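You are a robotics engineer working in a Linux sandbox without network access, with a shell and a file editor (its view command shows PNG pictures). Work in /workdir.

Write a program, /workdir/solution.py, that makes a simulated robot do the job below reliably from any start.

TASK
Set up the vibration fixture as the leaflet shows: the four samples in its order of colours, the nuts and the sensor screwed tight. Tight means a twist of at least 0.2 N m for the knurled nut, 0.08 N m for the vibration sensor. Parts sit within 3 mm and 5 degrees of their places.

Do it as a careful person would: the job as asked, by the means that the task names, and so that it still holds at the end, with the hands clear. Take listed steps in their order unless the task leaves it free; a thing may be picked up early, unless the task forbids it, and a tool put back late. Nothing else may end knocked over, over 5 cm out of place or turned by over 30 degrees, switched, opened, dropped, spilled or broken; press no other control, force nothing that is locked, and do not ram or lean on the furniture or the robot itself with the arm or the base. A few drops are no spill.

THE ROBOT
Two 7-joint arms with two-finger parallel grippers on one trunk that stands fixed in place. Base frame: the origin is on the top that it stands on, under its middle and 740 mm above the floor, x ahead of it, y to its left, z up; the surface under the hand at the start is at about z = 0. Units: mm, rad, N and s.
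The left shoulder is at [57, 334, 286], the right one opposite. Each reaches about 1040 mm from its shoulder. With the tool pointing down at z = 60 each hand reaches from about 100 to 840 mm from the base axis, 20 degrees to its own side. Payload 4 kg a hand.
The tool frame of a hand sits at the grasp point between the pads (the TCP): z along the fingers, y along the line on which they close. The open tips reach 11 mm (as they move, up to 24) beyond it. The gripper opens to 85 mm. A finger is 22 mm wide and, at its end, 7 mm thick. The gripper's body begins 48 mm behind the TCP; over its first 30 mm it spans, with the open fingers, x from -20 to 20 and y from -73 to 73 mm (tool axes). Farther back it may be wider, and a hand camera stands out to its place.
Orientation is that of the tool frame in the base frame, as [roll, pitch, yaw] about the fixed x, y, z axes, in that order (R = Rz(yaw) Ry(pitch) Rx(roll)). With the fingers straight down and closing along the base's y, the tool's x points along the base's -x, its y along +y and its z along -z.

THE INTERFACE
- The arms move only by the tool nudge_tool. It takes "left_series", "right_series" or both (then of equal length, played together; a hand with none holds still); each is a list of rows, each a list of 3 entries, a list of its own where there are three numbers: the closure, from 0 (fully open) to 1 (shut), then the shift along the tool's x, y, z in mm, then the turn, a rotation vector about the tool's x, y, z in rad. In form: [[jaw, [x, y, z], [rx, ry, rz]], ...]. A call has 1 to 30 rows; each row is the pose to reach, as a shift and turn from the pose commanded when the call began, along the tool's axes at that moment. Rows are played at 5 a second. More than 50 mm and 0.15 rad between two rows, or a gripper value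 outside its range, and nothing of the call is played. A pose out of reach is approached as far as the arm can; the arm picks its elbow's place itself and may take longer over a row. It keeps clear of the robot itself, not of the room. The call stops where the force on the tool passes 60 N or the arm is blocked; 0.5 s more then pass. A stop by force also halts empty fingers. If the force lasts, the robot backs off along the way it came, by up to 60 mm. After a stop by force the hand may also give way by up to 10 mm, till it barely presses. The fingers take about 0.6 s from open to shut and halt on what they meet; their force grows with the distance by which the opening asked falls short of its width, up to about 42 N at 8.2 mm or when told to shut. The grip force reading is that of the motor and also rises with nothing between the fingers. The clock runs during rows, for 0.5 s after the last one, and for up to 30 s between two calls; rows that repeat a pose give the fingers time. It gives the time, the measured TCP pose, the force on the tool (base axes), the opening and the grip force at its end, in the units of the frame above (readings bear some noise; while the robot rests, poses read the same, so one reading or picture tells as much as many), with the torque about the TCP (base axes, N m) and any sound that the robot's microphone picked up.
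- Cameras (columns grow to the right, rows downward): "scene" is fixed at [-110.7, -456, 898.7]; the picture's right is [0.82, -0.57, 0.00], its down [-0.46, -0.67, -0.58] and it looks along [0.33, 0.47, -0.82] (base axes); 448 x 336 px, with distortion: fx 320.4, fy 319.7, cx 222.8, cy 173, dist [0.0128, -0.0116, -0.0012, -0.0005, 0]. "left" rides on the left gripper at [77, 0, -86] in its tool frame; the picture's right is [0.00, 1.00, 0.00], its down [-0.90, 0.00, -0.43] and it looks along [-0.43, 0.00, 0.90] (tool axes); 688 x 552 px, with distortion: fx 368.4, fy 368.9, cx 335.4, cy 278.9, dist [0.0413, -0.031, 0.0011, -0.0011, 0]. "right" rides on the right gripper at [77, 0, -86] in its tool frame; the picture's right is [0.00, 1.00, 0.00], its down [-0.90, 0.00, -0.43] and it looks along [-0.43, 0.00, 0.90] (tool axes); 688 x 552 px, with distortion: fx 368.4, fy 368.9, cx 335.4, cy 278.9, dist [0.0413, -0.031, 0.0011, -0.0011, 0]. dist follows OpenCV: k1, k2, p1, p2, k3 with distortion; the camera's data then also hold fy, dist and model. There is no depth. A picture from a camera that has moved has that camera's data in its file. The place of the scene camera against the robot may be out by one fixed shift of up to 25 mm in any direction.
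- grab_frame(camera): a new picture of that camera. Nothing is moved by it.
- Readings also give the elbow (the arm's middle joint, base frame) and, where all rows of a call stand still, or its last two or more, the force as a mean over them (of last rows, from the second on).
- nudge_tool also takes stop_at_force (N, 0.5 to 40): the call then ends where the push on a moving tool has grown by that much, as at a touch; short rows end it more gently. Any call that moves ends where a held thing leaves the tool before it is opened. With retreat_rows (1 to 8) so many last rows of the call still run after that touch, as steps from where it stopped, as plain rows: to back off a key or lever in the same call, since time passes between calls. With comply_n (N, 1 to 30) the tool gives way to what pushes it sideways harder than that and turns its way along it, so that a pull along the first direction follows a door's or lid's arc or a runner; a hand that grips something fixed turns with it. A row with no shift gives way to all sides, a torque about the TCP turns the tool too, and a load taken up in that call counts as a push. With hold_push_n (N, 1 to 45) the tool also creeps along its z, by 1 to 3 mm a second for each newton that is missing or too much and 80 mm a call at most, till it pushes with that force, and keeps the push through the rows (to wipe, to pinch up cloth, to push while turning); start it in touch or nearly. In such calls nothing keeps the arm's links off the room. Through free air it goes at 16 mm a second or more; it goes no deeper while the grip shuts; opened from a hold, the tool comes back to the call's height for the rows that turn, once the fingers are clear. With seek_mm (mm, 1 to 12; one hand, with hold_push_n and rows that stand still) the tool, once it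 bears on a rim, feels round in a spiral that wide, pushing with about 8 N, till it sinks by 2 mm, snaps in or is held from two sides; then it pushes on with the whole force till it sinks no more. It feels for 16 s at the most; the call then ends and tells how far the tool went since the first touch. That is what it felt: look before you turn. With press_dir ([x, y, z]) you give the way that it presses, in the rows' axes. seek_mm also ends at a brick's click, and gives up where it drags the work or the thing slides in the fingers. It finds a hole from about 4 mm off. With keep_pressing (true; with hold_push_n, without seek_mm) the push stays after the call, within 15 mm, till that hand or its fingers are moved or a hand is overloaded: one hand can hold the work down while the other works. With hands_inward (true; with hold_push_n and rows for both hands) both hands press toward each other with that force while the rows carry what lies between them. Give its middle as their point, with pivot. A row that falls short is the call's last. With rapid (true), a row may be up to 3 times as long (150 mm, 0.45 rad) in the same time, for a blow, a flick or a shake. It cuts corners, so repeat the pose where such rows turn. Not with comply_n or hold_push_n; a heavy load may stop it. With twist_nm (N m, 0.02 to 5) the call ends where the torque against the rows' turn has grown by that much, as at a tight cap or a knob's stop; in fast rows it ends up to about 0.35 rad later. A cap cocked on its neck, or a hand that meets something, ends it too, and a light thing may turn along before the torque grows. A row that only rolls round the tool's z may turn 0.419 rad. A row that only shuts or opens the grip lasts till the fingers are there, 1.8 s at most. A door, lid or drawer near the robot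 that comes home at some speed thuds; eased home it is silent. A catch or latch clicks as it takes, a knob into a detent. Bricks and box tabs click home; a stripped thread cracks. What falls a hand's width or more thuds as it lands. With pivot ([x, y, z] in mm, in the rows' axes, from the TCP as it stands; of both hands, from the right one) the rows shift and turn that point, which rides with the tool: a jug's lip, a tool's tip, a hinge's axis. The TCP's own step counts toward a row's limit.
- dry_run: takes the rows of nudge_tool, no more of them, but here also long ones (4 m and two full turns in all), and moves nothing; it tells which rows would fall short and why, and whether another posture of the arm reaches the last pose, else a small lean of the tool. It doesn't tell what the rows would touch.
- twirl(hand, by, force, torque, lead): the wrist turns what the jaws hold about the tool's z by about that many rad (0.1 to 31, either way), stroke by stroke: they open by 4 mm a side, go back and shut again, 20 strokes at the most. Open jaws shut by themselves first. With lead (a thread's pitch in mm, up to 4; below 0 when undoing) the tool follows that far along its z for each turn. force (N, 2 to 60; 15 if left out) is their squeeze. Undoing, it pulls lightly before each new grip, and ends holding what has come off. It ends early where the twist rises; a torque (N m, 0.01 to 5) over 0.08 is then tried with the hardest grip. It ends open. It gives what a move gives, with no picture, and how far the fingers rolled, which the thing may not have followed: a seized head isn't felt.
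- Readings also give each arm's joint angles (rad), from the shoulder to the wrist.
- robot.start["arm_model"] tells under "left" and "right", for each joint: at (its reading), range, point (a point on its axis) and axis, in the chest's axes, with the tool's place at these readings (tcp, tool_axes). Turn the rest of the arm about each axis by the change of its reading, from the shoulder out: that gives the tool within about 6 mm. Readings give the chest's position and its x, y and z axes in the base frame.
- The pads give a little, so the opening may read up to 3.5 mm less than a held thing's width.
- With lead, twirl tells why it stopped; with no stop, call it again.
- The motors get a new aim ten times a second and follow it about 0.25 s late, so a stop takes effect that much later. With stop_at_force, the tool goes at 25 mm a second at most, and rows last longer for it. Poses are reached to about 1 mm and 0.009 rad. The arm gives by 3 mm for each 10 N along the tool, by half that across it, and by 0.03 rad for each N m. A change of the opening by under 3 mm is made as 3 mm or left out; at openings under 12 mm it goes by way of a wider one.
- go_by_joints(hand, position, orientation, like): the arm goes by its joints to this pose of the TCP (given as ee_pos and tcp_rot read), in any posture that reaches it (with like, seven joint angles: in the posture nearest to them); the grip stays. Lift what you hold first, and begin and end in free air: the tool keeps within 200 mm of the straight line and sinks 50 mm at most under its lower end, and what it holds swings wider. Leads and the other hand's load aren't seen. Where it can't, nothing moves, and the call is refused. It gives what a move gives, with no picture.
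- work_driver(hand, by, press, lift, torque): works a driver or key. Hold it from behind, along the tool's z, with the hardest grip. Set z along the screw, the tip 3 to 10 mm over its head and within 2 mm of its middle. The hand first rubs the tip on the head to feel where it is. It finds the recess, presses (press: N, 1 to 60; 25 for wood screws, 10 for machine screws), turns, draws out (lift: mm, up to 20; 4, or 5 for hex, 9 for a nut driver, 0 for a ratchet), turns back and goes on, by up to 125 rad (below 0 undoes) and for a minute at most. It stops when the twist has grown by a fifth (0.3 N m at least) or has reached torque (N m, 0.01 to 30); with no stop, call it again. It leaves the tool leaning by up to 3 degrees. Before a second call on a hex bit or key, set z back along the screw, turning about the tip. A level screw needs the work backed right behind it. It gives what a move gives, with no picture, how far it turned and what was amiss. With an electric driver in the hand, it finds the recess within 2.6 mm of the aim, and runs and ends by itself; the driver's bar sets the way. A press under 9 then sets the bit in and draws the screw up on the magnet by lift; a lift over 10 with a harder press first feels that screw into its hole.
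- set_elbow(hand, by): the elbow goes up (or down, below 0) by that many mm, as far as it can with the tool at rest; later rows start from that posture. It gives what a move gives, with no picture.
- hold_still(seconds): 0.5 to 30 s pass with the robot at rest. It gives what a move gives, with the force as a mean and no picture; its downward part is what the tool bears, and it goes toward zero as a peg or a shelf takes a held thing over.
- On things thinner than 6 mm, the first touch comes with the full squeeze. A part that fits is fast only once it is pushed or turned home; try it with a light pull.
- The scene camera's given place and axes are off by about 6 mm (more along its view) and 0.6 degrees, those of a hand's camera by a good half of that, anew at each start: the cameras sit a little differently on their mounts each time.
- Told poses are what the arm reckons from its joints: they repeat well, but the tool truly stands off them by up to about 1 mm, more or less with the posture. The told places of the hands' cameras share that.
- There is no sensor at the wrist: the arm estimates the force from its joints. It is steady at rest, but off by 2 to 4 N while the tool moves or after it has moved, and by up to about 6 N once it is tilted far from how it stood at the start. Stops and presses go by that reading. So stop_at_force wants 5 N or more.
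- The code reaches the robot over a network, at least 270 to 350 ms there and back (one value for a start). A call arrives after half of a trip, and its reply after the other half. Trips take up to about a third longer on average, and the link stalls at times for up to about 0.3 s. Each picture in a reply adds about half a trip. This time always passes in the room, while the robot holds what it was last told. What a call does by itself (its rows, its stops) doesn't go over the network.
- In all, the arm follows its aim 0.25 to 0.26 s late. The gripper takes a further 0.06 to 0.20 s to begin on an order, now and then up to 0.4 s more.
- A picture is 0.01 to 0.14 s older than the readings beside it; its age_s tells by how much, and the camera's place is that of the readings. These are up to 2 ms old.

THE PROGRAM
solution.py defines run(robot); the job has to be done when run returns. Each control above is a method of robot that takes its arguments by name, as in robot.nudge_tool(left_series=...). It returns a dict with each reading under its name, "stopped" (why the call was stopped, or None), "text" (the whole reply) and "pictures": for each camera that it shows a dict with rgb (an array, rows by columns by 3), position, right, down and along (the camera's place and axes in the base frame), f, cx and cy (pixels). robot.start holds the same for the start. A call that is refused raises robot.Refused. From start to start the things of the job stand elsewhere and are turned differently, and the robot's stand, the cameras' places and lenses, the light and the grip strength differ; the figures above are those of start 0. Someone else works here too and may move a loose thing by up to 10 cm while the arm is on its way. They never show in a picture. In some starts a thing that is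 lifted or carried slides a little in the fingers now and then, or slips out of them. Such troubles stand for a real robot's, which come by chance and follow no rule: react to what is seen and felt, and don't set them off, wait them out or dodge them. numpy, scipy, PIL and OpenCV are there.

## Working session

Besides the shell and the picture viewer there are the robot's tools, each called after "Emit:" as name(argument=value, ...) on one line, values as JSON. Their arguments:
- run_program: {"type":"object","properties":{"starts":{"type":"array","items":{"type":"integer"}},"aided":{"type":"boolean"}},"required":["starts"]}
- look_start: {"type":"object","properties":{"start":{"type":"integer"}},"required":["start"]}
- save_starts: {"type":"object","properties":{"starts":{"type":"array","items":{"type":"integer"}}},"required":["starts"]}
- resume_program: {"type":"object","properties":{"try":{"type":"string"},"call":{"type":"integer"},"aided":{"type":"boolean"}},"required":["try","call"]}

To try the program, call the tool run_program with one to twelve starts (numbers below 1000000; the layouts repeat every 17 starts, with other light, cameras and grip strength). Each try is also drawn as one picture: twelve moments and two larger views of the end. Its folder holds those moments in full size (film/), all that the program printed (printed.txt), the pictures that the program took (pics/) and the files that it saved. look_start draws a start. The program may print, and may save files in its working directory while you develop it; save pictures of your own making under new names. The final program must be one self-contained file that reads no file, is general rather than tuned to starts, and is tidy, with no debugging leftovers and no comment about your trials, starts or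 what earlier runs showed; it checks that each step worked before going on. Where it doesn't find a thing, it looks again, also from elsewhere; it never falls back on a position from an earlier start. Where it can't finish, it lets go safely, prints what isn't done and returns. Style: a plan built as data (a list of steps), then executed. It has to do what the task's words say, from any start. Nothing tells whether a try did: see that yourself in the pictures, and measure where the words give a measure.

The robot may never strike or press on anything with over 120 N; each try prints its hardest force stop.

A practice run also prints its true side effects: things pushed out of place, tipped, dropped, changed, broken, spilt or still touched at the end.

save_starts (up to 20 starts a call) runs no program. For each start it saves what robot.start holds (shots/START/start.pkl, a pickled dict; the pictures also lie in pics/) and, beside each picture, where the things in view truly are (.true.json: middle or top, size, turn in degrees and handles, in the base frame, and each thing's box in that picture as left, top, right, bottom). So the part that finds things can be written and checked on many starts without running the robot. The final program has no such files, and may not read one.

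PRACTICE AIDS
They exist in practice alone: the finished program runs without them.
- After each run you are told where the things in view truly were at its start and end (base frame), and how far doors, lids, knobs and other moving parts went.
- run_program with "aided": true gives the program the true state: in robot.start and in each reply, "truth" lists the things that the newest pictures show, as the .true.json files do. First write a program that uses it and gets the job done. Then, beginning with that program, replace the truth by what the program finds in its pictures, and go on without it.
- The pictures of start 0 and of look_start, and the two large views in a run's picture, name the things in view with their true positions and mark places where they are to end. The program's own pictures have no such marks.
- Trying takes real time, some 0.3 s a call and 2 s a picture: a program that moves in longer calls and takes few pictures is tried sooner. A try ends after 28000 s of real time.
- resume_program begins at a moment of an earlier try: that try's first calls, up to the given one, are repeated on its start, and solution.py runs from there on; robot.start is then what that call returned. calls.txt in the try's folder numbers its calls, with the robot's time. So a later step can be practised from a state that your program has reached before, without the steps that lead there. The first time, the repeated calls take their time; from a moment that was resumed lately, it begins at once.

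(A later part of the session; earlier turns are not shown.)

Emit:
run_program(starts=[0,4,6,7,9,13], aided=true)

```text
start 0: the program ran to its end; ended at 603 s after 305 calls; force stops 0; side effects: none; picture: runs/012_start0/film.png
truly, at the start (base frame, mm): vee saddle middle [334.0, 217.0, 10.0], turned -11.0 degrees; clamp bar middle [255.0, 345.0, 6.0], turned -175.0 degrees; vee saddle middle [341.0, 291.0, 10.0], turned -179.0 degrees; clamp bar middle [261.0, 453.0, 6.0], turned 21.0 degrees; red mated pair middle [502.0, -163.0, 13.0], turned -161.0 degrees; blue mated pair middle [392.0, -77.0, 13.0], turned -78.0 degrees; white mated pair middle [378.0, -377.0, 13.0], turned 162.0 degrees; green mated pair middle [212.0, -388.0, 13.0], turned -180.0 degrees; sensor block middle [367.0, -256.0, 14.0], turned 75.0 degrees; lot tag middle [294.0, -258.0, 31.0], turned -103.0 degrees; knurled nut middle [434.0, 33.0, 8.0], turned 129.0 degrees; knurled nut middle [166.0, -154.0, 8.0], turned 117.0 degrees; knurled nut middle [154.0, 19.0, 8.0], turned -65.0 degrees; knurled nut middle [259.0, -116.0, 8.0], turned 171.0 degrees; vibration sensor middle [394.0, -151.0, 9.0], turned 163.0 degrees; leaflet middle [583.0, 151.0, 133.0], turned -92.0 degrees
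truly, at the end (base frame, mm): vee saddle middle [332.0, 51.0, 28.0], turned -90.0 degrees; clamp bar middle [268.0, 50.0, 56.0], turned -90.0 degrees; vee saddle middle [268.0, 51.0, 28.0], turned -90.0 degrees; clamp bar middle [332.0, 50.0, 56.0], turned 90.0 degrees; red mated pair middle [300.0, 114.0, 41.0], turned -90.0 degrees; blue mated pair middle [300.0, 72.0, 41.0], turned -90.0 degrees; white mated pair middle [300.0, 30.0, 41.0], turned -90.0 degrees; green mated pair middle [301.0, -12.0, 41.0], turned -90.0 degrees; knurled nut middle [434.0, 33.0, 8.0], turned 129.0 degrees; knurled nut middle [332.0, 146.0, 75.0], turned -111.0 degrees; knurled nut middle [154.0, 19.0, 8.0], turned -65.0 degrees; knurled nut middle [259.0, -116.0, 8.0], turned 171.0 degrees; vibration sensor middle [394.0, -151.0, 9.0], turned 163.0 degrees; leaflet middle [583.0, 151.0, 133.0], turned -92.0 degrees
nut: the left arm stopped in row 9 (left hand): the torque grew by the amount asked; the commanded pose is now
FAIL 8 nut Trouble('the left arm stopped in row 5 (left hand): the held thing left the tool; the commanded pose is now th

start 4: the program ran to its end; ended at 670 s after 345 calls; force stops 0; side effects: none; picture: runs/012_start4/film.png
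truly, at the start (base frame, mm): vee saddle middle [417.0, 59.0, 10.0], turned 79.0 degrees; clamp bar middle [250.0, 352.0, 6.0], turned 7.0 degrees; vee saddle middle [297.0, 284.0, 10.0], turned 0.0 degrees; clamp bar middle [209.0, 484.0, 6.0], turned -43.0 degrees; red mated pair middle [552.0, -300.0, 13.0], turned -30.0 degrees; blue mated pair middle [23.0, -165.0, 13.0], turned 162.0 degrees; white mated pair middle [449.0, -182.0, 13.0], turned 11.0 degrees; green mated pair middle [258.0, -208.0, 13.0], turned 90.0 degrees; sensor block middle [194.0, -291.0, 14.0], turned -64.0 degrees; lot tag middle [367.0, -281.0, 31.0], turned -61.0 degrees; knurled nut middle [124.0, -105.0, 8.0], turned 58.0 degrees; knurled nut middle [253.0, -290.0, 8.0], turned -53.0 degrees; knurled nut middle [330.0, -374.0, 8.0], turned -165.0 degrees; knurled nut middle [154.0, -11.0, 8.0], turned -4.0 degrees; vibration sensor middle [322.0, -93.0, 9.0], turned 75.0 degrees; leaflet middle [578.0, 182.0, 133.0], turned -88.0 degrees
truly, at the end (base frame, mm): vee saddle middle [332.0, 51.0, 28.0], turned 90.0 degrees; clamp bar middle [331.0, 49.0, 56.0], turned 90.0 degrees; vee saddle middle [268.0, 51.0, 28.0], turned -90.0 degrees; clamp bar middle [269.0, 50.0, 56.0], turned -90.0 degrees; red mated pair middle [300.0, 114.0, 41.0], turned 90.0 degrees; blue mated pair middle [300.0, 72.0, 41.0], turned -90.0 degrees; white mated pair middle [300.0, 30.0, 41.0], turned 90.0 degrees; green mated pair middle [300.0, -12.0, 41.0], turned 90.0 degrees; sensor block middle [194.0, -291.0, 14.0], turned -64.0 degrees; lot tag middle [367.0, -281.0, 31.0], turned -61.0 degrees; knurled nut middle [105.0, -72.0, 8.0], turned 2.0 degrees; knurled nut middle [332.0, 146.0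, 73.0], turned 93.0 degrees; knurled nut middle [330.0, -374.0, 8.0], turned -165.0 degrees; knurled nut middle [154.0, -11.0, 8.0], turned -4.0 degrees; vibration sensor middle [322.0, -93.0, 9.0], turned 75.0 degrees; leaflet middle [578.0, 182.0, 133.0], turned -88.0 degrees
bar: the bar is no longer where it was
nut: the left arm stopped in row 5 (left hand): the held thing left the tool; the commanded pose is now the me
nut: the left arm stopped in row 3 (left hand): the torque grew by the amount asked; the commanded pose is now
FAIL 8 nut Trouble('the left arm stopped in row 4 (left hand): the held thing left the tool; the commanded pose is now th

start 6: the program ran to its end; ended at 613 s after 316 calls; force stops 0; side effects: none; picture: runs/012_start6/film.png
truly, at the start (base frame, mm): vee saddle middle [671.0, 289.0, 10.0], turned -32.0 degrees; clamp bar middle [488.0, 300.0, 6.0], turned -25.0 degrees; vee saddle middle [396.0, 267.0, 10.0], turned -51.0 degrees; clamp bar middle [708.0, 405.0, 6.0], turned -57.0 degrees; red mated pair middle [-71.0, -182.0, 13.0], turned 32.0 degrees; blue mated pair middle [151.0, 235.0, 13.0], turned -131.0 degrees; white mated pair middle [109.0, -65.0, 13.0], turned 172.0 degrees; green mated pair middle [-53.0, 120.0, 13.0], turned 116.0 degrees; sensor block middle [353.0, 6.0, 14.0], turned 28.0 degrees; lot tag middle [123.0, -222.0, 31.0], turned -154.0 degrees; knurled nut middle [106.0, 104.0, 8.0], turned 130.0 degrees; knurled nut middle [20.0, 239.0, 8.0], turned -173.0 degrees; knurled nut middle [280.0, -159.0, 8.0], turned 133.0 degrees; vibration sensor middle [48.0, -137.0, 9.0], turned -30.0 degrees; leaflet middle [527.0, -46.0, 133.0], turned -128.0 degrees
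truly, at the end (base frame, mm): vee saddle middle [296.0, 130.0, 28.0], turned -135.0 degrees; clamp bar middle [295.0, 129.0, 56.0], turned -135.0 degrees; vee saddle middle [341.0, 84.0, 28.0], turned -135.0 degrees; clamp bar middle [341.0, 84.0, 56.0], turned -135.0 degrees; red mated pair middle [364.0, 151.0, 41.0], turned -135.0 degrees; blue mated pair middle [334.0, 121.0, 41.0], turned -135.0 degrees; white mated pair middle [304.0, 92.0, 41.0], turned -135.0 degrees; green mated pair middle [274.0, 62.0, 41.0], turned 45.0 degrees; sensor block middle [353.0, 6.0, 14.0], turned 28.0 degrees; lot tag middle [123.0, -222.0, 31.0], turned -154.0 degrees; knurled nut middle [106.0, 104.0, 8.0], turned 130.0 degrees; knurled nut middle [20.0, 239.0, 8.0], turned -173.0 degrees; knurled nut middle [409.0, 151.0, 73.0], turned -113.0 degrees; vibration sensor middle [48.0, -137.0, 9.0], turned -30.0 degrees; leaflet middle [527.0, -46.0, 133.0], turned -128.0 degrees
nut: the left arm stopped in row 4 (left hand): the torque grew by the amount asked; the commanded pose is now
FAIL 8 nut Trouble('the left arm stopped in row 4 (left hand): the held thing left the tool; the commanded pose is now th

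start 7: the program ran to its end; ended at 706 s after 390 calls; force stops 0; side effects: none; picture: runs/012_start7/film.png
truly, at the start (base frame, mm): vee saddle middle [234.0, 208.0, 10.0], turned -163.0 degrees; clamp bar middle [327.0, 333.0, 6.0], turned 0.0 degrees; vee saddle middle [321.0, 293.0, 10.0], turned 0.0 degrees; clamp bar middle [286.0, 486.0, 6.0], turned -161.0 degrees; red mated pair middle [252.0, -180.0, 13.0], turned -11.0 degrees; blue mated pair middle [214.0, -314.0, 13.0], turned 142.0 degrees; white mated pair middle [280.0, -435.0, 13.0], turned 97.0 degrees; green mated pair middle [355.0, -170.0, 13.0], turned -75.0 degrees; sensor block middle [428.0, 115.0, 14.0], turned 58.0 degrees; lot tag middle [337.0, -297.0, 31.0], turned -63.0 degrees; knurled nut middle [404.0, -31.0, 8.0], turned 132.0 degrees; knurled nut middle [116.0, -60.0, 8.0], turned -40.0 degrees; knurled nut middle [-7.0, -259.0, 8.0], turned -30.0 degrees; knurled nut middle [401.0, -87.0, 8.0], turned 100.0 degrees; vibration sensor middle [406.0, -334.0, 9.0], turned 137.0 degrees; leaflet middle [574.0, 142.0, 133.0], turned -88.0 degrees
truly, at the end (base frame, mm): vee saddle middle [332.0, 51.0, 28.0], turned -90.0 degrees; clamp bar middle [332.0, 50.0, 56.0], turned 90.0 degrees; vee saddle middle [268.0, 51.0, 28.0], turned 90.0 degrees; clamp bar middle [268.0, 50.0, 56.0], turned -90.0 degrees; red mated pair middle [300.0, 114.0, 41.0], turned 90.0 degrees; blue mated pair middle [300.0, 72.0, 41.0], turned -90.0 degrees; white mated pair middle [300.0, 30.0, 41.0], turned -90.0 degrees; green mated pair middle [300.0, -12.0, 41.0], turned -90.0 degrees; sensor block middle [428.0, 115.0, 14.0], turned 58.0 degrees; lot tag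 middle [337.0, -297.0, 31.0], turned -63.0 degrees; knurled nut middle [404.0, -31.0, 8.0], turned 132.0 degrees; knurled nut middle [116.0, -60.0, 8.0], turned -40.0 degrees; knurled nut middle [-7.0, -259.0, 8.0], turned -30.0 degrees; knurled nut middle [332.0, 146.0, 76.0], turned -108.0 degrees; vibration sensor middle [406.0, -334.0, 9.0], turned 137.0 degrees; leaflet middle [574.0, 142.0, 133.0], turned -88.0 degrees
saddle: the saddle is no longer where it was
red sample: the right arm stopped in row 5 (right hand): the held thing left the tool; the commanded pose is n
red sample: the red sample does not go home
nut: the left arm stopped in row 7 (left hand): the torque grew by the amount asked; the commanded pose is now
FAIL 8 nut Trouble('the left arm stopped in row 5 (left hand): the held thing left the tool; the commanded pose is now th

start 9: the program ran to its end; ended at 623 s after 335 calls; force stops 1, the hardest at 174 N; side effects: wv nut1 is still touched; picture: runs/012_start9/film.png
truly, at the start (base frame, mm): vee saddle middle [297.0, 217.0, 10.0], turned -8.0 degrees; clamp bar middle [240.0, 355.0, 6.0], turned -4.0 degrees; vee saddle middle [314.0, 296.0, 10.0], turned -3.0 degrees; clamp bar middle [352.0, 498.0, 6.0], turned -79.0 degrees; red mated pair middle [107.0, -187.0, 13.0], turned 119.0 degrees; blue mated pair middle [25.0, -256.0, 13.0], turned -90.0 degrees; white mated pair middle [199.0, -365.0, 13.0], turned -67.0 degrees; green mated pair middle [538.0, -132.0, 13.0], turned 73.0 degrees; sensor block middle [261.0, -261.0, 14.0], turned -129.0 degrees; lot tag middle [398.0, -342.0, 31.0], turned -89.0 degrees; knurled nut middle [494.0, -218.0, 8.0], turned -81.0 degrees; knurled nut middle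 [334.0, -271.0, 8.0], turned 124.0 degrees; knurled nut middle [275.0, -141.0, 8.0], turned 79.0 degrees; vibration sensor middle [151.0, 25.0, 9.0], turned -108.0 degrees; leaflet middle [547.0, 138.0, 133.0], turned -88.0 degrees; tag holder middle [398.0, -342.0, 12.0], turned -89.0 degrees
truly, at the end (base frame, mm): vee saddle middle [332.0, 51.0, 28.0], turned -90.0 degrees; clamp bar middle [269.0, 50.0, 56.0], turned 90.0 degrees; vee saddle middle [269.0, 51.0, 28.0], turned -90.0 degrees; clamp bar middle [332.0, 50.0, 56.0], turned -90.0 degrees; red mated pair middle [301.0, 114.0, 41.0], turned -90.0 degrees; blue mated pair middle [299.0, 72.0, 41.0], turned -90.0 degrees; white mated pair middle [300.0, 30.0, 41.0], turned -90.0 degrees; green mated pair middle [300.0, -12.0, 41.0], turned 90.0 degrees; sensor block middle [261.0, -261.0, 14.0], turned -129.0 degrees; lot tag middle [398.0, -342.0, 31.0], turned -89.0 degrees; knurled nut middle [332.0, 146.0, 75.0], turned -179.0 degrees; knurled nut middle [121.0, 93.0, 8.0], turned 93.0 degrees; knurled nut middle [275.0, -141.0, 8.0], turned 79.0 degrees; vibration sensor middle [151.0, 25.0, 9.0], turned -108.0 degrees; leaflet middle [547.0, 138.0, 133.0], turned -88.0 degrees
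nut: the left arm stopped in row 13 (left hand): the torque grew by the amount asked; the commanded pose is no
FAIL 8 nut Trouble('the left arm stopped in row 4 (left hand): the force on the tool passed its limit at 174 N (the readi

start 13: the program ran to its end; ended at 659 s after 342 calls; force stops 0; side effects: none; picture: runs/012_start13/film.png
truly, at the start (base frame, mm): vee saddle middle [226.0, 212.0, 10.0], turned 180.0 degrees; clamp bar middle [333.0, 352.0, 6.0], turned -4.0 degrees; vee saddle middle [241.0, 285.0, 10.0], turned -10.0 degrees; clamp bar middle [244.0, 475.0, 6.0], turned 17.0 degrees; red mated pair middle [469.0, -237.0, 13.0], turned 169.0 degrees; blue mated pair middle [210.0, -399.0, 13.0], turned 54.0 degrees; white mated pair middle [237.0, -275.0, 13.0], turned 55.0 degrees; green mated pair middle [484.0, -391.0, 13.0], turned 55.0 degrees; sensor block middle [129.0, 6.0, 14.0], turned -169.0 degrees; lot tag middle [392.0, -257.0, 31.0], turned -96.0 degrees; knurled nut middle [147.0, -78.0, 8.0], turned 142.0 degrees; knurled nut middle [399.0, -56.0, 8.0], turned 55.0 degrees; knurled nut middle [236.0, -132.0, 8.0], turned -50.0 degrees; knurled nut middle [394.0, -156.0, 8.0], turned -119.0 degrees; vibration sensor middle [409.0, 173.0, 9.0], turned 78.0 degrees; leaflet middle [573.0, 136.0, 133.0], turned -92.0 degrees
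truly, at the end (base frame, mm): vee saddle middle [268.0, 50.0, 28.0], turned 90.0 degrees; clamp bar middle [269.0, 49.0, 56.0], turned 90.0 degrees; vee saddle middle [332.0, 51.0, 28.0], turned -90.0 degrees; clamp bar middle [331.0, 50.0, 56.0], turned 90.0 degrees; red mated pair middle [300.0, 113.0, 41.0], turned -90.0 degrees; blue mated pair middle [299.0, 71.0, 41.0], turned -90.0 degrees; white mated pair middle [300.0, 30.0, 41.0], turned 90.0 degrees; green mated pair middle [300.0, -12.0, 41.0], turned 90.0 degrees; lot tag middle [392.0, -257.0, 31.0], turned -96.0 degrees; knurled nut middle [147.0, -78.0, 8.0], turned 142.0 degrees; knurled nut middle [399.0, -56.0, 8.0], turned 55.0 degrees; knurled nut middle [332.0, 146.0, 75.0], turned -13.0 degrees; knurled nut middle [394.0, -156.0, 8.0], turned -119.0 degrees; vibration sensor middle [409.0, 173.0, 9.0], turned 78.0 degrees; leaflet middle [573.0, 136.0, 133.0], turned -92.0 degrees; tag holder middle [392.0, -257.0, 12.0], turned -96.0 degrees
saddle: the saddle was not between the fingers as it should be
bar: the bar is no longer where it was
nut: the left arm stopped in row 2 (left hand): the torque grew by the amount asked; the commanded pose is now
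FAIL 8 nut Trouble('the left arm stopped in row 4 (left hand): the held thing left the tool; the commanded pose is now th
```

```bash
cd /workdir && for s in 9 0 4; do echo "--- $s"; awk '/=== STEP 8/,/Traceback/' runs/012_start$s/log.txt | grep -A40 "line_up" | grep -v "PIC" | cut -c1-230; done
```

```text
--- 9
[  581] > line_up 
[  582]     fit NUT [-0.06 -0.09  0.01] [ 0.  -0.1  0. ] 0.83
[  582]   HOLD [0.64 0.4  0.16] [ 0.01 -0.41  0.01] true-est knurled nut [ 1.15 -0.59 -0.24] tilt 0
[  582]     fit PLATE [ 0.25 -0.69  0.26] [ 0.11 -0.14  0.01] 0.88
[  583] 323 nudge l3  t=597 [331.8 147.  103.7] F [-0.3  0.4  1. ] M [-0.1   0.09  0.01] w 25.7 
[  584]     fit NUT [-0.24 -0.29  0.01] [ 0.01 -0.15 -0.  ] 0.80
[  584]   HOLD [0.4  0.11 0.17] [ 0.02 -0.56  0.  ] true-est knurled nut [ 1.   -0.64 -0.45] tilt 0
[  584]     fit PLATE [ 0.24 -0.71  0.27] [ 0.06 -0.19  0.01] 0.87
[  586] 325 nudge l1  t=598 [331.9 146.9 103.6] F [ 1.1 -1.1 -0.3] M [0.07 0.23 0.04] w 25.7 
[  587] 326 nudge l5 {'stop_at_force': 7.0} t=600 [331.5 146.7  96.5] F [-0.8 -0.6  0.9] M [0.03 0.11 0.17] w 25.7 
[  592] 327 nudge l14 {'hold_push_n': 7.0} t=604 [332.2 146.2  96.3] F [-0.4 -0.8  9.2] M [ 0.09  0.16 -0.03] w 25.2 
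[  594] 328 nudge l2  t=606 [332.2 146.2  96.2] F [0.7 0.  1.5] M [ 0.04  0.09 -0.05] w 35.2 
[  595] 329 nudge l2  t=607 [332.3 146.2  96.2] F [0.7 0.  1.4] M [ 0.03  0.12 -0.03] w 35.2 
[  597] 330 nudge l13  t=611 [331.7 146.7  93.6] F [1.1 0.7 0.1] M [-0.11  0.24  0.03] w 35.2 
[  598]     fit PLATE [ 0.05 -0.22 -0.03] [ 0.   -0.06 -0.09] 0.64
[  598]     fit NUT [ 0.05 -0.02  0.3 ] [ 0. -0.  0.] 1.00
[  598]   HEIGHT 6.41 -> 6.71 range -2.4 1.8
[  599] 332 nudge l1  t=613 [331.6 147.7  93.7] F [ 0.5 -2.4 -0.5] M [ 0.42 -0.1   0.13] w 35.2 
[  600] 333 nudge l2  t=614 [332.  147.4  94. ] F [ 2.1 -1.1 -0.1] M [ 0.35 -0.11  0.03] w 25.7 
[  610] 334 nudge l13 {'twist_nm': 0.15} t=622 [331.  145.8  93. ] F [ 1.4 -1.  -1.6] M [0.09 0.16 0.18] w 25.2 : [2.094, -6.283] stopped in row 13 (left hand): the torque grew by the amount asked; the commanded pose is now the me
[  610] PRINT nut: the left arm stopped in row 13 (left hand): the torque grew by the amount asked; the commanded pose is now the measured one
[  610] > recover 
[  611] 335 nudge l6  t=623 [333.1 145.3 106.5] F [ 0.7  1.2 11.3] M [0.04 0.09 0.15] w 19.6 : [2.094, -6.283] stops so far: 1, the hardest at 174 N stopped in row 4 (left hand): the force on the tool passed its limit at 174 N (th
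[  611] < TROUBLE recover the left arm stopped in row 4 (left hand): the force on the tool passed its limit at 174 N (the readings are from after the stop); the commanded pose is now the measured one
[  611] Traceback (most recent call last):
--- 0
[  562] > line_up 
[  563]     fit NUT [0.14 0.02 0.01] [0.   0.24 0.  ] 0.80
[  563]   HOLD [ 0.39 -0.59  0.39] [-0.    0.18 -0.  ] true-est knurled nut [-0.47  0.98 -0.28] tilt 0
[  563]     fit PLATE [0.56 0.76 0.42] [0.04 0.11 0.07] 0.61
[  564] 293 nudge l3  t=577 [332.1 146.2 103.4] F [-0.5  0.   1.2] M [-0.09  0.    0.12] w 25.6 
[  565]     fit NUT [ 0.05 -0.31  0.03] [-0.01  0.02 -0.  ] 0.94
[  565]   HOLD [ 0.45 -0.91  0.42] [-0.01  0.2  -0.  ] true-est knurled nut [-0.37  1.01  0.99] tilt 0
[  565]     fit PLATE [0.76 0.62 0.5 ] [0.04 0.11 0.04] 0.61
[  566] 295 nudge l1  t=579 [332.1 146.3 103.2] F [-0.4  0.1  0.9] M [-0.08  0.02  0.11] w 25.6 
[  568] 296 nudge l5 {'stop_at_force': 7.0} t=581 [332.2 145.8  97.1] F [-1.4  0.5  4.6] M [-0.04 -0.02  0.2 ] w 25.6 
[  572] 297 nudge l17 {'hold_push_n': 7.0} t=585 [331.7 145.8  96.6] F [-0.1  1.5  7.6] M [0.03 0.23 0.11] w 25.6 
[  573] 298 nudge l2  t=587 [331.7 145.9  96.7] F [0.6 0.8 1.9] M [0.01 0.2  0.08] w 34.6 
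[  574] 299 nudge l2  t=588 [331.8 145.9  96.7] F [0.5 0.7 2.1] M [0.01 0.18 0.09] w 34.6 
[  577] 300 nudge l13  t=592 [332.1 145.9  94.5] F [0.2 0.  1. ] M [-0.14 -0.07  0.03] w 34.6 
[  578]     fit PLATE [0.12 0.95 0.18] [-0.01  0.   -0.05] 0.70
[  578]     fit NUT [0.01 0.   0.13] [-0. -0. -0.] 0.97
[  578]   HEIGHT 6.49 -> 6.62 range -2.0 2.2
[  578] 302 nudge l1  t=594 [332.7 146.7  94.6] F [-0.4  0.   0.8] M [-0.19 -0.23  0.  ] w 34.6 
[  580] 303 nudge l2  t=596 [332.2 146.7  94.5] F [-2.   1.2  1.4] M [-0.02 -0.07 -0.03] w 25.6 
[  586] 304 nudge l13 {'twist_nm': 0.15} t=601 [332.1 145.5  93.7] F [0.7 1.2 0.2] M [-0.17  0.29  0.05] w 25.6 : [3.84, -4.887] stopped in row 9 (left hand): the torque grew by the amount asked; the commanded pose is now the meas
[  586] PRINT nut: the left arm stopped in row 9 (left hand): the torque grew by the amount asked; the commanded pose is now the measured one
[  586] > recover 
[  587] 305 nudge l6  t=602 [331.5 145.3 139.4] F [ 0.1  1.4 -0.4] M [-0.26  0.   -0.09] w 20.2 : [4.014, -5.061] stopped in row 5 (left hand): the held thing left the tool; the commanded pose is now the measured one
[  587] < TROUBLE recover the left arm stopped in row 5 (left hand): the held thing left the tool; the commanded pose is now the measured one
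[  587] Traceback (most recent call last):
--- 4
[  581] > line_up 
[  583]     fit NUT [-0.33  0.15 -0.01] [-0.01 -0.82  0.  ] 0.91
[  583]   HOLD [-0.09 -0.5   0.45] [-0.02 -0.75  0.  ] true-est knurled nut [ 0.02 -0.06  0.56] tilt 1
[  583]     fit PLATE [-0.59  0.93  0.17] [-0.06 -0.23 -0.62] 0.68
[  584] 316 nudge l3  t=606 [332.6 145.5 101.5] F [-0.8  1.6  1.4] M [-0.4   0.1  -0.07] w 25.9 
[  586]     fit NUT [-0.66  0.3   0.  ] [ 0. -0. -0.] 0.97
[  586]   HOLD [-0.75 -0.2   0.45] [-0.02 -0.75 -0.  ] true-est knurled nut [ 1.05 -0.59  0.06] tilt 0
[  586]     fit PLATE [-0.64  0.55 -0.02] [-0.02 -0.24 -0.66] 0.67
[  587] 318 nudge l1  t=608 [332.7 145.4 101.8] F [-0.9  1.6  1.4] M [-0.39  0.08 -0.07] w 25.9 
[  588] 319 nudge l5 {'stop_at_force': 7.0} t=610 [332.9 145.3  96.9] F [-1.5  0.8  3.5] M [-0.12  0.04  0.22] w 25.9 
[  594] 320 nudge l22 {'hold_push_n': 7.0} t=615 [332.1 144.8  95.9] F [-4.7  1.3  5.7] M [-0.29  0.12 -0.04] w 25.9 
[  597] 321 nudge l8 {'hold_push_n': 7.0} t=618 [331.7 145.1  95.7] F [-5.9 -1.   3.4] M [-0.03  0.24  0.07] w 25.9 
[  598] 322 nudge l2  t=620 [331.7 145.1  95.7] F [-0.7  0.2 -0.4] M [0.02 0.19 0.05] w 34.8 
[  599] 323 nudge l2  t=621 [331.7 145.1  95.7] F [-0.7  0.2 -0.4] M [0.02 0.19 0.05] w 34.8 
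[  602] 324 nudge l13  t=625 [334.5 145.7  94.3] F [-0.7  1.   0. ] M [-0.28  0.13 -0.05] w 34.8 
[  603]     fit PLATE [-0.11  0.67 -0.38] [-0.04 -0.29 -0.78] 0.68
[  603]     fit NUT [-0.17  0.    0.78] [ 0.  0. -0.] 0.96
[  603]   HEIGHT 6.09 -> 6.87 range -0.2 4.0
[  604] 326 nudge l1  t=627 [335.4 145.3  94.4] F [-1.1  1.4 -0.6] M [-0.33  0.07 -0.04] w 34.8 
[  605] 327 nudge l2  t=628 [333.8 145.5  94.4] F [-3.5  0.4  0. ] M [-0.2   0.09 -0.03] w 25.9 
[  611] 328 nudge l13 {'twist_nm': 0.15} t=632 [330.7 144.9  93.3] F [-12.7  -1.7  -0.5] M [-0.02  0.14 -0.18] w 25.2 
[  613] 329 nudge l2  t=635 [330.8 144.9  93.3] F [-0.9  0.3 -1.1] M [-0.22  0.   -0.23] w 34.3 
[  616] 330 nudge l13  t=639 [335.  146.5  93.5] F [-1.   0.5 -0.3] M [-0.08 -0.06 -0.07] w 34.3 
[  617]     fit PLATE [-0.43  0.58 -0.2 ] [-0.04 -0.34 -0.65] 0.68
[  617]     fit NUT [-0.05 -0.   -0.05] [ 0.  0. -0.] 1.00
[  617]   HEIGHT 5.87 -> 5.82 range -0.2 4.0
[  618] 332 nudge l1  t=641 [335.  145.4  95. ] F [-1.1  1.3 -0.5] M [-0.36  0.11 -0.16] w 34.3 
[  619] 333 nudge l2  t=642 [333.  145.7  94.9] F [-3.2  2.3  1. ] M [-0.31  0.26  0.03] w 25.2 
[  624] 334 nudge l13 {'twist_nm': 0.15} t=646 [331.4 145.3  94.1] F [-9.6  3.1  0.3] M [-0.12  0.31 -0.1 ] w 25.2 
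[  626] 335 nudge l2  t=648 [331.4 145.3  94.1] F [-0.6  2.3 -0.1] M [-0.21  0.1  -0.29] w 34.3 
[  628] 336 nudge l13  t=652 [335.2 144.7  93.9] F [-1.9  1.4 -0.7] M [-0.24 -0.17  0.  ] w 34.3 
[  630]     fit PLATE [ 0.05  0.72 -0.42] [-0.03 -0.36 -0.78] 0.66
[  630]     fit NUT [-0.12 -0.    0.22] [0. 0. 0.] 0.97
[  630]   HEIGHT 4.82 -> 5.04 range -0.2 4.0
[  631] 338 nudge l2  t=654 [333.6 144.7  93.9] F [-3.7  0.7  0. ] M [-0.13  0.08  0.06] w 25.2 
[  636] 339 nudge l13 {'twist_nm': 0.15} t=658 [331.9 145.3  92.7] F [-8.   4.2 -0.2] M [-0.27  0.16 -0.05] w 25.2 
```

```bash
cd /workdir && grep -h "HOLD" runs/012_start{0,4,7}/log.txt | cut -c9-140 | awk '{$1=$1};1' | head -120
```

```text
HOLD [-0.02 -0.17 0.15] [-0.01 -0.51 0.1 ] true-est vee saddle [0.65 0.24 0.37] tilt 0
HOLD [-0.27 -1.11 0.25] [-0.01 -1.78 0.06] true-est vee saddle [0. 0.91 1.95] tilt 1
HOLD [ 0.15 -0.12 0.35] [-0.02 -1.61 0.15] true-est vee saddle [0.85 0.09 1.34] tilt 1
HOLD [ 0.62 -0.29 -0.56] [ 0.03 -1.08 0.13] true-est vee saddle [-0.85 0.53 0.41] tilt 0
HOLD [-0.01 -0.44 -0.42] [ 0.05 -0.73 0.11] true-est vee saddle [ 0.8 -0.05 0.85] tilt 1
HOLD [-0.49 0.07 -0.47] [ 0.08 -0.54 0.12] true-est vee saddle [ 0.92 0.38 -0.04] tilt 1
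HOLD [ 0.42 -0.33 0.27] [-0.01 0.37 -0. ] true-est red mated pair [ 0.12 0.09 -0.87] tilt 0
HOLD [-1.02 -0.84 4.88] [ 0.01 -0.89 0.05] true-est red mated pair [ 1.62 -0.02 -2.08] tilt 0
HOLD [-1.05 -0.6 4.86] [ 0.02 -0.85 0.01] true-est red mated pair [ 1.96 0.63 -1.34] tilt 1
HOLD [ 0.43 -0.51 0.04] [0.01 0.35 0.1 ] true-est blue mated pair [ 0.94 0.05 -0.06] tilt 0
HOLD [ 1.12 -1.03 0.01] [-0.01 0.79 0.08] true-est blue mated pair [-0.04 0.14 0.48] tilt 0
HOLD [ 0.4 -0.21 -0.04] [-0.01 0.19 0.12] true-est blue mated pair [-0. -0.14 -0.28] tilt 1
HOLD [-0.23 0.49 1.75] [ 0.06 -0.59 -0.04] true-est white mated pair [ 0.32 -0.14 -1.75] tilt 1
HOLD [-1.44 -0.46 1.7 ] [ 0.05 -1.03 -0.38] true-est white mated pair [ 1.32 0.4 -2. ] tilt 1
HOLD [-0.95 -0.19 1.66] [ 0.08 -1.04 -0.03] true-est white mated pair [ 1.5 0.48 -1.55] tilt 1
HOLD [-0.22 -0.64 -0.01] [-0.06 0.72 -0.08] true-est green mated pair [-0.22 0.69 0.72] tilt 1
HOLD [ 0.56 -0.51 0.1 ] [-0.06 0.37 -0.15] true-est green mated pair [-0.47 0.86 -0.31] tilt 1
HOLD [-0.03 -0.64 0.05] [-0.1 -0.34 -0.13] true-est green mated pair [-0.96 0.64 0.4 ] tilt 1
HOLD [-0.64 -0.16 -0.21] [-0. 0.42 0.05] true-est clamp bar [ 0.62 -0.3 0.1 ] tilt 0
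HOLD [-0.03 -1.07 -0.18] [-0.01 0.39 0.01] true-est clamp bar [0.18 0.75 0.18] tilt 0
HOLD [ 0.18 -0.82 -0.17] [-0.01 0.21 -0. ] true-est clamp bar [ 0.01 0.45 -0.44] tilt 0
HOLD [-0.15 0.37 -0.52] [0.01 0.29 0.06] true-est clamp bar [ 0.8 -0.8 0.7] tilt 0
HOLD [ 0.11 -0.81 -0.51] [-0.01 0.5 0.07] true-est clamp bar [-0.27 0.27 0.25] tilt 0
HOLD [ 0.56 -0.82 -0.49] [-0. 0.31 -0.02] true-est clamp bar [-0.12 0.62 0.34] tilt 0
HOLD [ 0.25 -0.62 0.38] [-0. -0.06 -0. ] true-est knurled nut [-0.08 0.36 0.53] tilt 0
HOLD [ 0.39 -0.59 0.39] [-0. 0.18 -0. ] true-est knurled nut [-0.47 0.98 -0.28] tilt 0
HOLD [ 0.45 -0.91 0.42] [-0.01 0.2 -0. ] true-est knurled nut [-0.37 1.01 0.99] tilt 0
HOLD [ 0.69 -0.18 0.49] [-0.05 -0.19 0.56] true-est vee saddle [ 0.51 -0.48 0.23] tilt 0
HOLD [ 0.53 -0.07 0.57] [-0.08 -0.44 0.64] true-est vee saddle [ 1.18 -0.34 -0.13] tilt 0
HOLD [0.32 0.08 0.48] [-0.09 -0.55 0.54] true-est vee saddle [ 0.84 0.06 -0.48] tilt 0
HOLD [-0.46 -0.68 4.48] [-0.06 -0.5 0.82] true-est vee saddle [ 1.96 1.22 -0.7 ] tilt 0
HOLD [ 0.21 -0.12 4.27] [-0.07 -0.64 0.76] true-est vee saddle [ 1.1 -0.06 -0.19] tilt 0
HOLD [0.08 0.12 4.03] [-0.11 -0.71 0.69] true-est vee saddle [ 1.3 -0.16 -0.65] tilt 0
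HOLD [-0.58 0.42 0.75] [ 0. -0.82 -0.08] true-est red mated pair [ 0.72 -0.89 0.05] tilt 0
HOLD [-0.69 -0.54 0.12] [-0.02 -0.6 -0.02] true-est red mated pair [ 0.72 0.83 -0.72] tilt 1
HOLD [-0.83 -0.32 0.28] [-0.01 -0.25 -0.07] true-est red mated pair [0.72 1.08 0.52] tilt 1
HOLD [-0.18 -1.01 0.18] [-0.05 0.53 0.73] true-est blue mated pair [-0.26 1.24 -0.18] tilt 0
HOLD [ 0.08 -1.12 0.28] [-0.06 0.35 0.73] true-est blue mated pair [-0.51 -0.27 -0.38] tilt 0
HOLD [ 0.33 -0.94 0.41] [-0.06 -0.08 0.82] true-est blue mated pair [-1.01 -0.08 -1.02] tilt 1
HOLD [ 0.02 -1.24 2.41] [-0.12 -0.22 1.25] true-est white mated pair [-0.52 0.93 -1.31] tilt 0
HOLD [ 0.44 -0.64 2.36] [-0.22 -0.89 1.31] true-est white mated pair [-0.04 -0.18 -2.06] tilt 0
HOLD [ 0.55 -0.91 2.32] [-0.31 -0.85 1.13] true-est white mated pair [-0.46 -0.05 -1.12] tilt 1
HOLD [ 0.24 -0.58 0.18] [-0.05 0.27 1.02] true-est green mated pair [-1.12 -0.41 0.42] tilt 0
HOLD [ 0.06 -0.8 0.25] [-0.07 0.55 0.94] true-est green mated pair [-0.95 -0.15 0.75] tilt 0
HOLD [-0.23 -0.83 0.32] [-0.08 0.25 1.04] true-est green mated pair [-0.47 0.08 0.28] tilt 0
HOLD [-0.65 -1.3 -0.09] [-0.07 -0.2 0.62] true-est clamp bar [1.32 1.04 1.1 ] tilt 0
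HOLD [-0.19 -1.74 -0.07] [-0.07 0.21 0.57] true-est clamp bar [-0.28 2.06 0.37] tilt 0
HOLD [ 0.41 -1.38 -0.04] [-0.06 0.31 0.51] true-est clamp bar [-0.5 1.94 0.31] tilt 0
HOLD [ 0.04 -0.33 -0.21] [-0.04 0.03 0.27] true-est clamp bar [ 1.87 -0.01 0.59] tilt 1
HOLD [ 1.11 0.17 -0.15] [-0.03 0.08 0.28] true-est clamp bar [2.01 0.22 1.15] tilt 0
HOLD [ 1.06 -0.07 -0.09] [-0.03 -0.29 0.28] true-est clamp bar [1.38 0.56 0.58] tilt 0
HOLD [ 0.25 -0.64 0.46] [-0.01 0.07 0. ] true-est knurled nut [-0.37 0.22 0.15] tilt 0
HOLD [-0.09 -0.5 0.45] [-0.02 -0.75 0. ] true-est knurled nut [ 0.02 -0.06 0.56] tilt 1
HOLD [-0.75 -0.2 0.45] [-0.02 -0.75 -0. ] true-est knurled nut [ 1.05 -0.59 0.06] tilt 0
HOLD [ 0.18 -0.5 0.15] [ 0.02 -0.54 -0.03] true-est vee saddle [-0.27 0.29 -1.22] tilt 0
HOLD [ 1.41 -0.22 0.52] [ 0.01 -0.09 -0.04] true-est vee saddle [-0.22 0.42 0.49] tilt 1
HOLD [ 1.02 -0.58 0.83] [ 0. -0.03 0.01] true-est vee saddle [ 0.15 -0.07 -0.08] tilt 0
HOLD [-0.19 -0.92 0.87] [-0.02 -0.69 0.02] true-est vee saddle [ 0.22 0.27 -1.04] tilt 0
HOLD [ 0.92 -0.43 1.11] [-0.01 -0.71 -0. ] true-est vee saddle [-0.31 -0.05 -0.26] tilt 0
HOLD [ 0.8 -0.53 1.19] [-0. -0.53 0.03] true-est vee saddle [ 0.24 0.67 -0.74] tilt 0
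HOLD [1.1 1.01 0.43] [-0.05 -0.44 -0.05] true-est red mated pair [ 0.25 -0.84 -0.15] tilt 0
HOLD [ 0.35 -0.13 0.5 ] [-0.13 -2.29 -0.47] true-est red mated pair [-0.36 -0.56 3.58] tilt 0
HOLD [-0.11 -0.43 0.55] [-0.18 -2.2 -0.21] true-est red mated pair [-0.3 -0.29 2.56] tilt 2
HOLD [-0.13 0. 0.65] [-0.16 -2.58 -0.11] true-est red mated pair [0.11 0.27 2.9 ] tilt 2
HOLD [ 0.03 -0.21 0.72] [-0.13 -2.79 -0.17] true-est red mated pair [-0.61 0.47 2.08] tilt 2
HOLD [ 0.23 -0.17 0.8 ] [-0.14 -2.87 -0.17] true-est red mated pair [ 0.07 -0.03 2.48] tilt 3
HOLD [ 0.5 -0.24 0.9 ] [-0.11 -2.76 -0.14] true-est red mated pair [-0.31 -0.21 2.54] tilt 3
HOLD [ 0.01 -0.41 0.97] [-0.13 -2.92 -0.22] true-est red mated pair [-0.32 0.38 2.8 ] tilt 2
HOLD [-0.27 -0.69 0.99] [-0.11 -2.41 -0.06] true-est red mated pair [-0.08 0.51 2.24] tilt 2
HOLD [-0.66 -0.51 1. ] [-0.09 -2.75 -0.23] true-est red mated pair [-0.47 0.38 2.36] tilt 2
HOLD [-0.33 -0.87 1.04] [-0.07 -2.61 -0.06] true-est red mated pair [0.13 0.65 2.03] tilt 2
HOLD [ 0.08 -0.19 1.09] [-0.04 -2.7 0.03] true-est red mated pair [-0.21 -0.33 2.27] tilt 2
HOLD [-0.26 0.04 1.16] [-0.04 -3.08 0. ] true-est red mated pair [-0.7 0.56 2.07] tilt 2
HOLD [-0.03 0.05 1.22] [ 0.02 -2.65 0.31] true-est red mated pair [-0.08 -0.04 2.01] tilt 2
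HOLD [0.06 0.53 0.09] [-0. 0.46 0.03] true-est red mated pair [ 0.26 -0.07 0.71] tilt 0
HOLD [0.53 0.08 0.1 ] [-0.03 0.43 0.08] true-est red mated pair [ 0.11 0.17 -0.29] tilt 1
HOLD [ 0.39 -0.64 0.19] [-0.05 0.03 0.01] true-est red mated pair [ 0.05 -0.23 -0.42] tilt 1
HOLD [-0.02 -0.88 0.29] [-0.04 -0.27 -0.03] true-est red mated pair [ 0.21 0.22 -0.62] tilt 0
HOLD [-0.04 0.79 0.02] [-0.06 0.05 0.09] true-est blue mated pair [-0.58 -1.14 0.78] tilt 0
HOLD [-2.42 -0.22 1.26] [-0.11 -1.06 0.11] true-est blue mated pair [ 1.19 0.05 -1.06] tilt 0
HOLD [-2.12 0.07 1.25] [-0.14 -0.97 0.05] true-est blue mated pair [ 0.78 0.53 -0.68] tilt 1
HOLD [-2.11 0.22 1.24] [-0.18 -0.94 0.03] true-est blue mated pair [ 0.66 0.38 -0.57] tilt 1
HOLD [-1.76 -0.03 1.25] [-0.21 -0.87 0.02] true-est blue mated pair [ 1.31 0.03 -0.56] tilt 1
HOLD [ 0.5 -0.85 0.53] [-0.04 0.94 -0.04] true-est white mated pair [0.06 0.89 0.81] tilt 0
HOLD [ 1.31 -0.21 0.43] [-0.08 0.78 0.08] true-est white mated pair [-0.83 0.67 0.16] tilt 1
HOLD [ 1.01 -0.17 0.34] [-0.12 0.59 0.12] true-est white mated pair [-1.36 -0.11 -0.36] tilt 1
HOLD [ 0.26 -0.7 0.32] [ 0.02 0.56 -0.16] true-est green mated pair [ 0.3 0.42 -0.32] tilt 1
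HOLD [-0.25 -0.89 0.34] [ 0.04 -0.43 -0.14] true-est green mated pair [ 0.18 0.25 -0.93] tilt 1
HOLD [-0.35 -0.81 0.42] [ 0.11 -0.38 -0.18] true-est green mated pair [-0.13 0.78 -0.32] tilt 0
HOLD [ 1.09 -0.82 -0.37] [-0.03 -0.5 0.19] true-est clamp bar [0.9 0.77 0.6 ] tilt 0
HOLD [ 2.68 -0.68 0.28] [-0.03 0.37 0.16] true-est clamp bar [ 0.23 0.16 -0.43] tilt 0
HOLD [ 2.76 -0.64 0.28] [-0.03 0.27 0.28] true-est clamp bar [-0.47 0.06 -0.23] tilt 0
HOLD [-0.36 0.6 -0.56] [ 0.01 -0.34 -0.06] true-est clamp bar [-0.84 -0.43 0.37] tilt 0
HOLD [-0.79 1.37 -0.56] [ 0.03 0.02 -0.04] true-est clamp bar [ 0.33 -1.53 0.25] tilt 0
HOLD [-1.05 1.22 -0.55] [ 0.02 -0. -0.03] true-est clamp bar [ 0.03 -1. 0.2 ] tilt 0
HOLD [-0.92 1.34 -0.55] [ 0.03 -0.04 -0.03] true-est clamp bar [ 0.01 -0.63 0.54] tilt 0
HOLD [-0.27 0.83 -0.14] [ 0. 0.18 -0. ] true-est knurled nut [ 0.27 -0.01 0.05] tilt 0
HOLD [-0.43 0.57 -0.13] [-0.01 0.35 -0. ] true-est knurled nut [ 0.88 -0.29 -0.06] tilt 0
HOLD [-0.75 0.89 -0.12] [0. 0.35 0. ] true-est knurled nut [ 0.7 -0.39 -0.37] tilt 0
```

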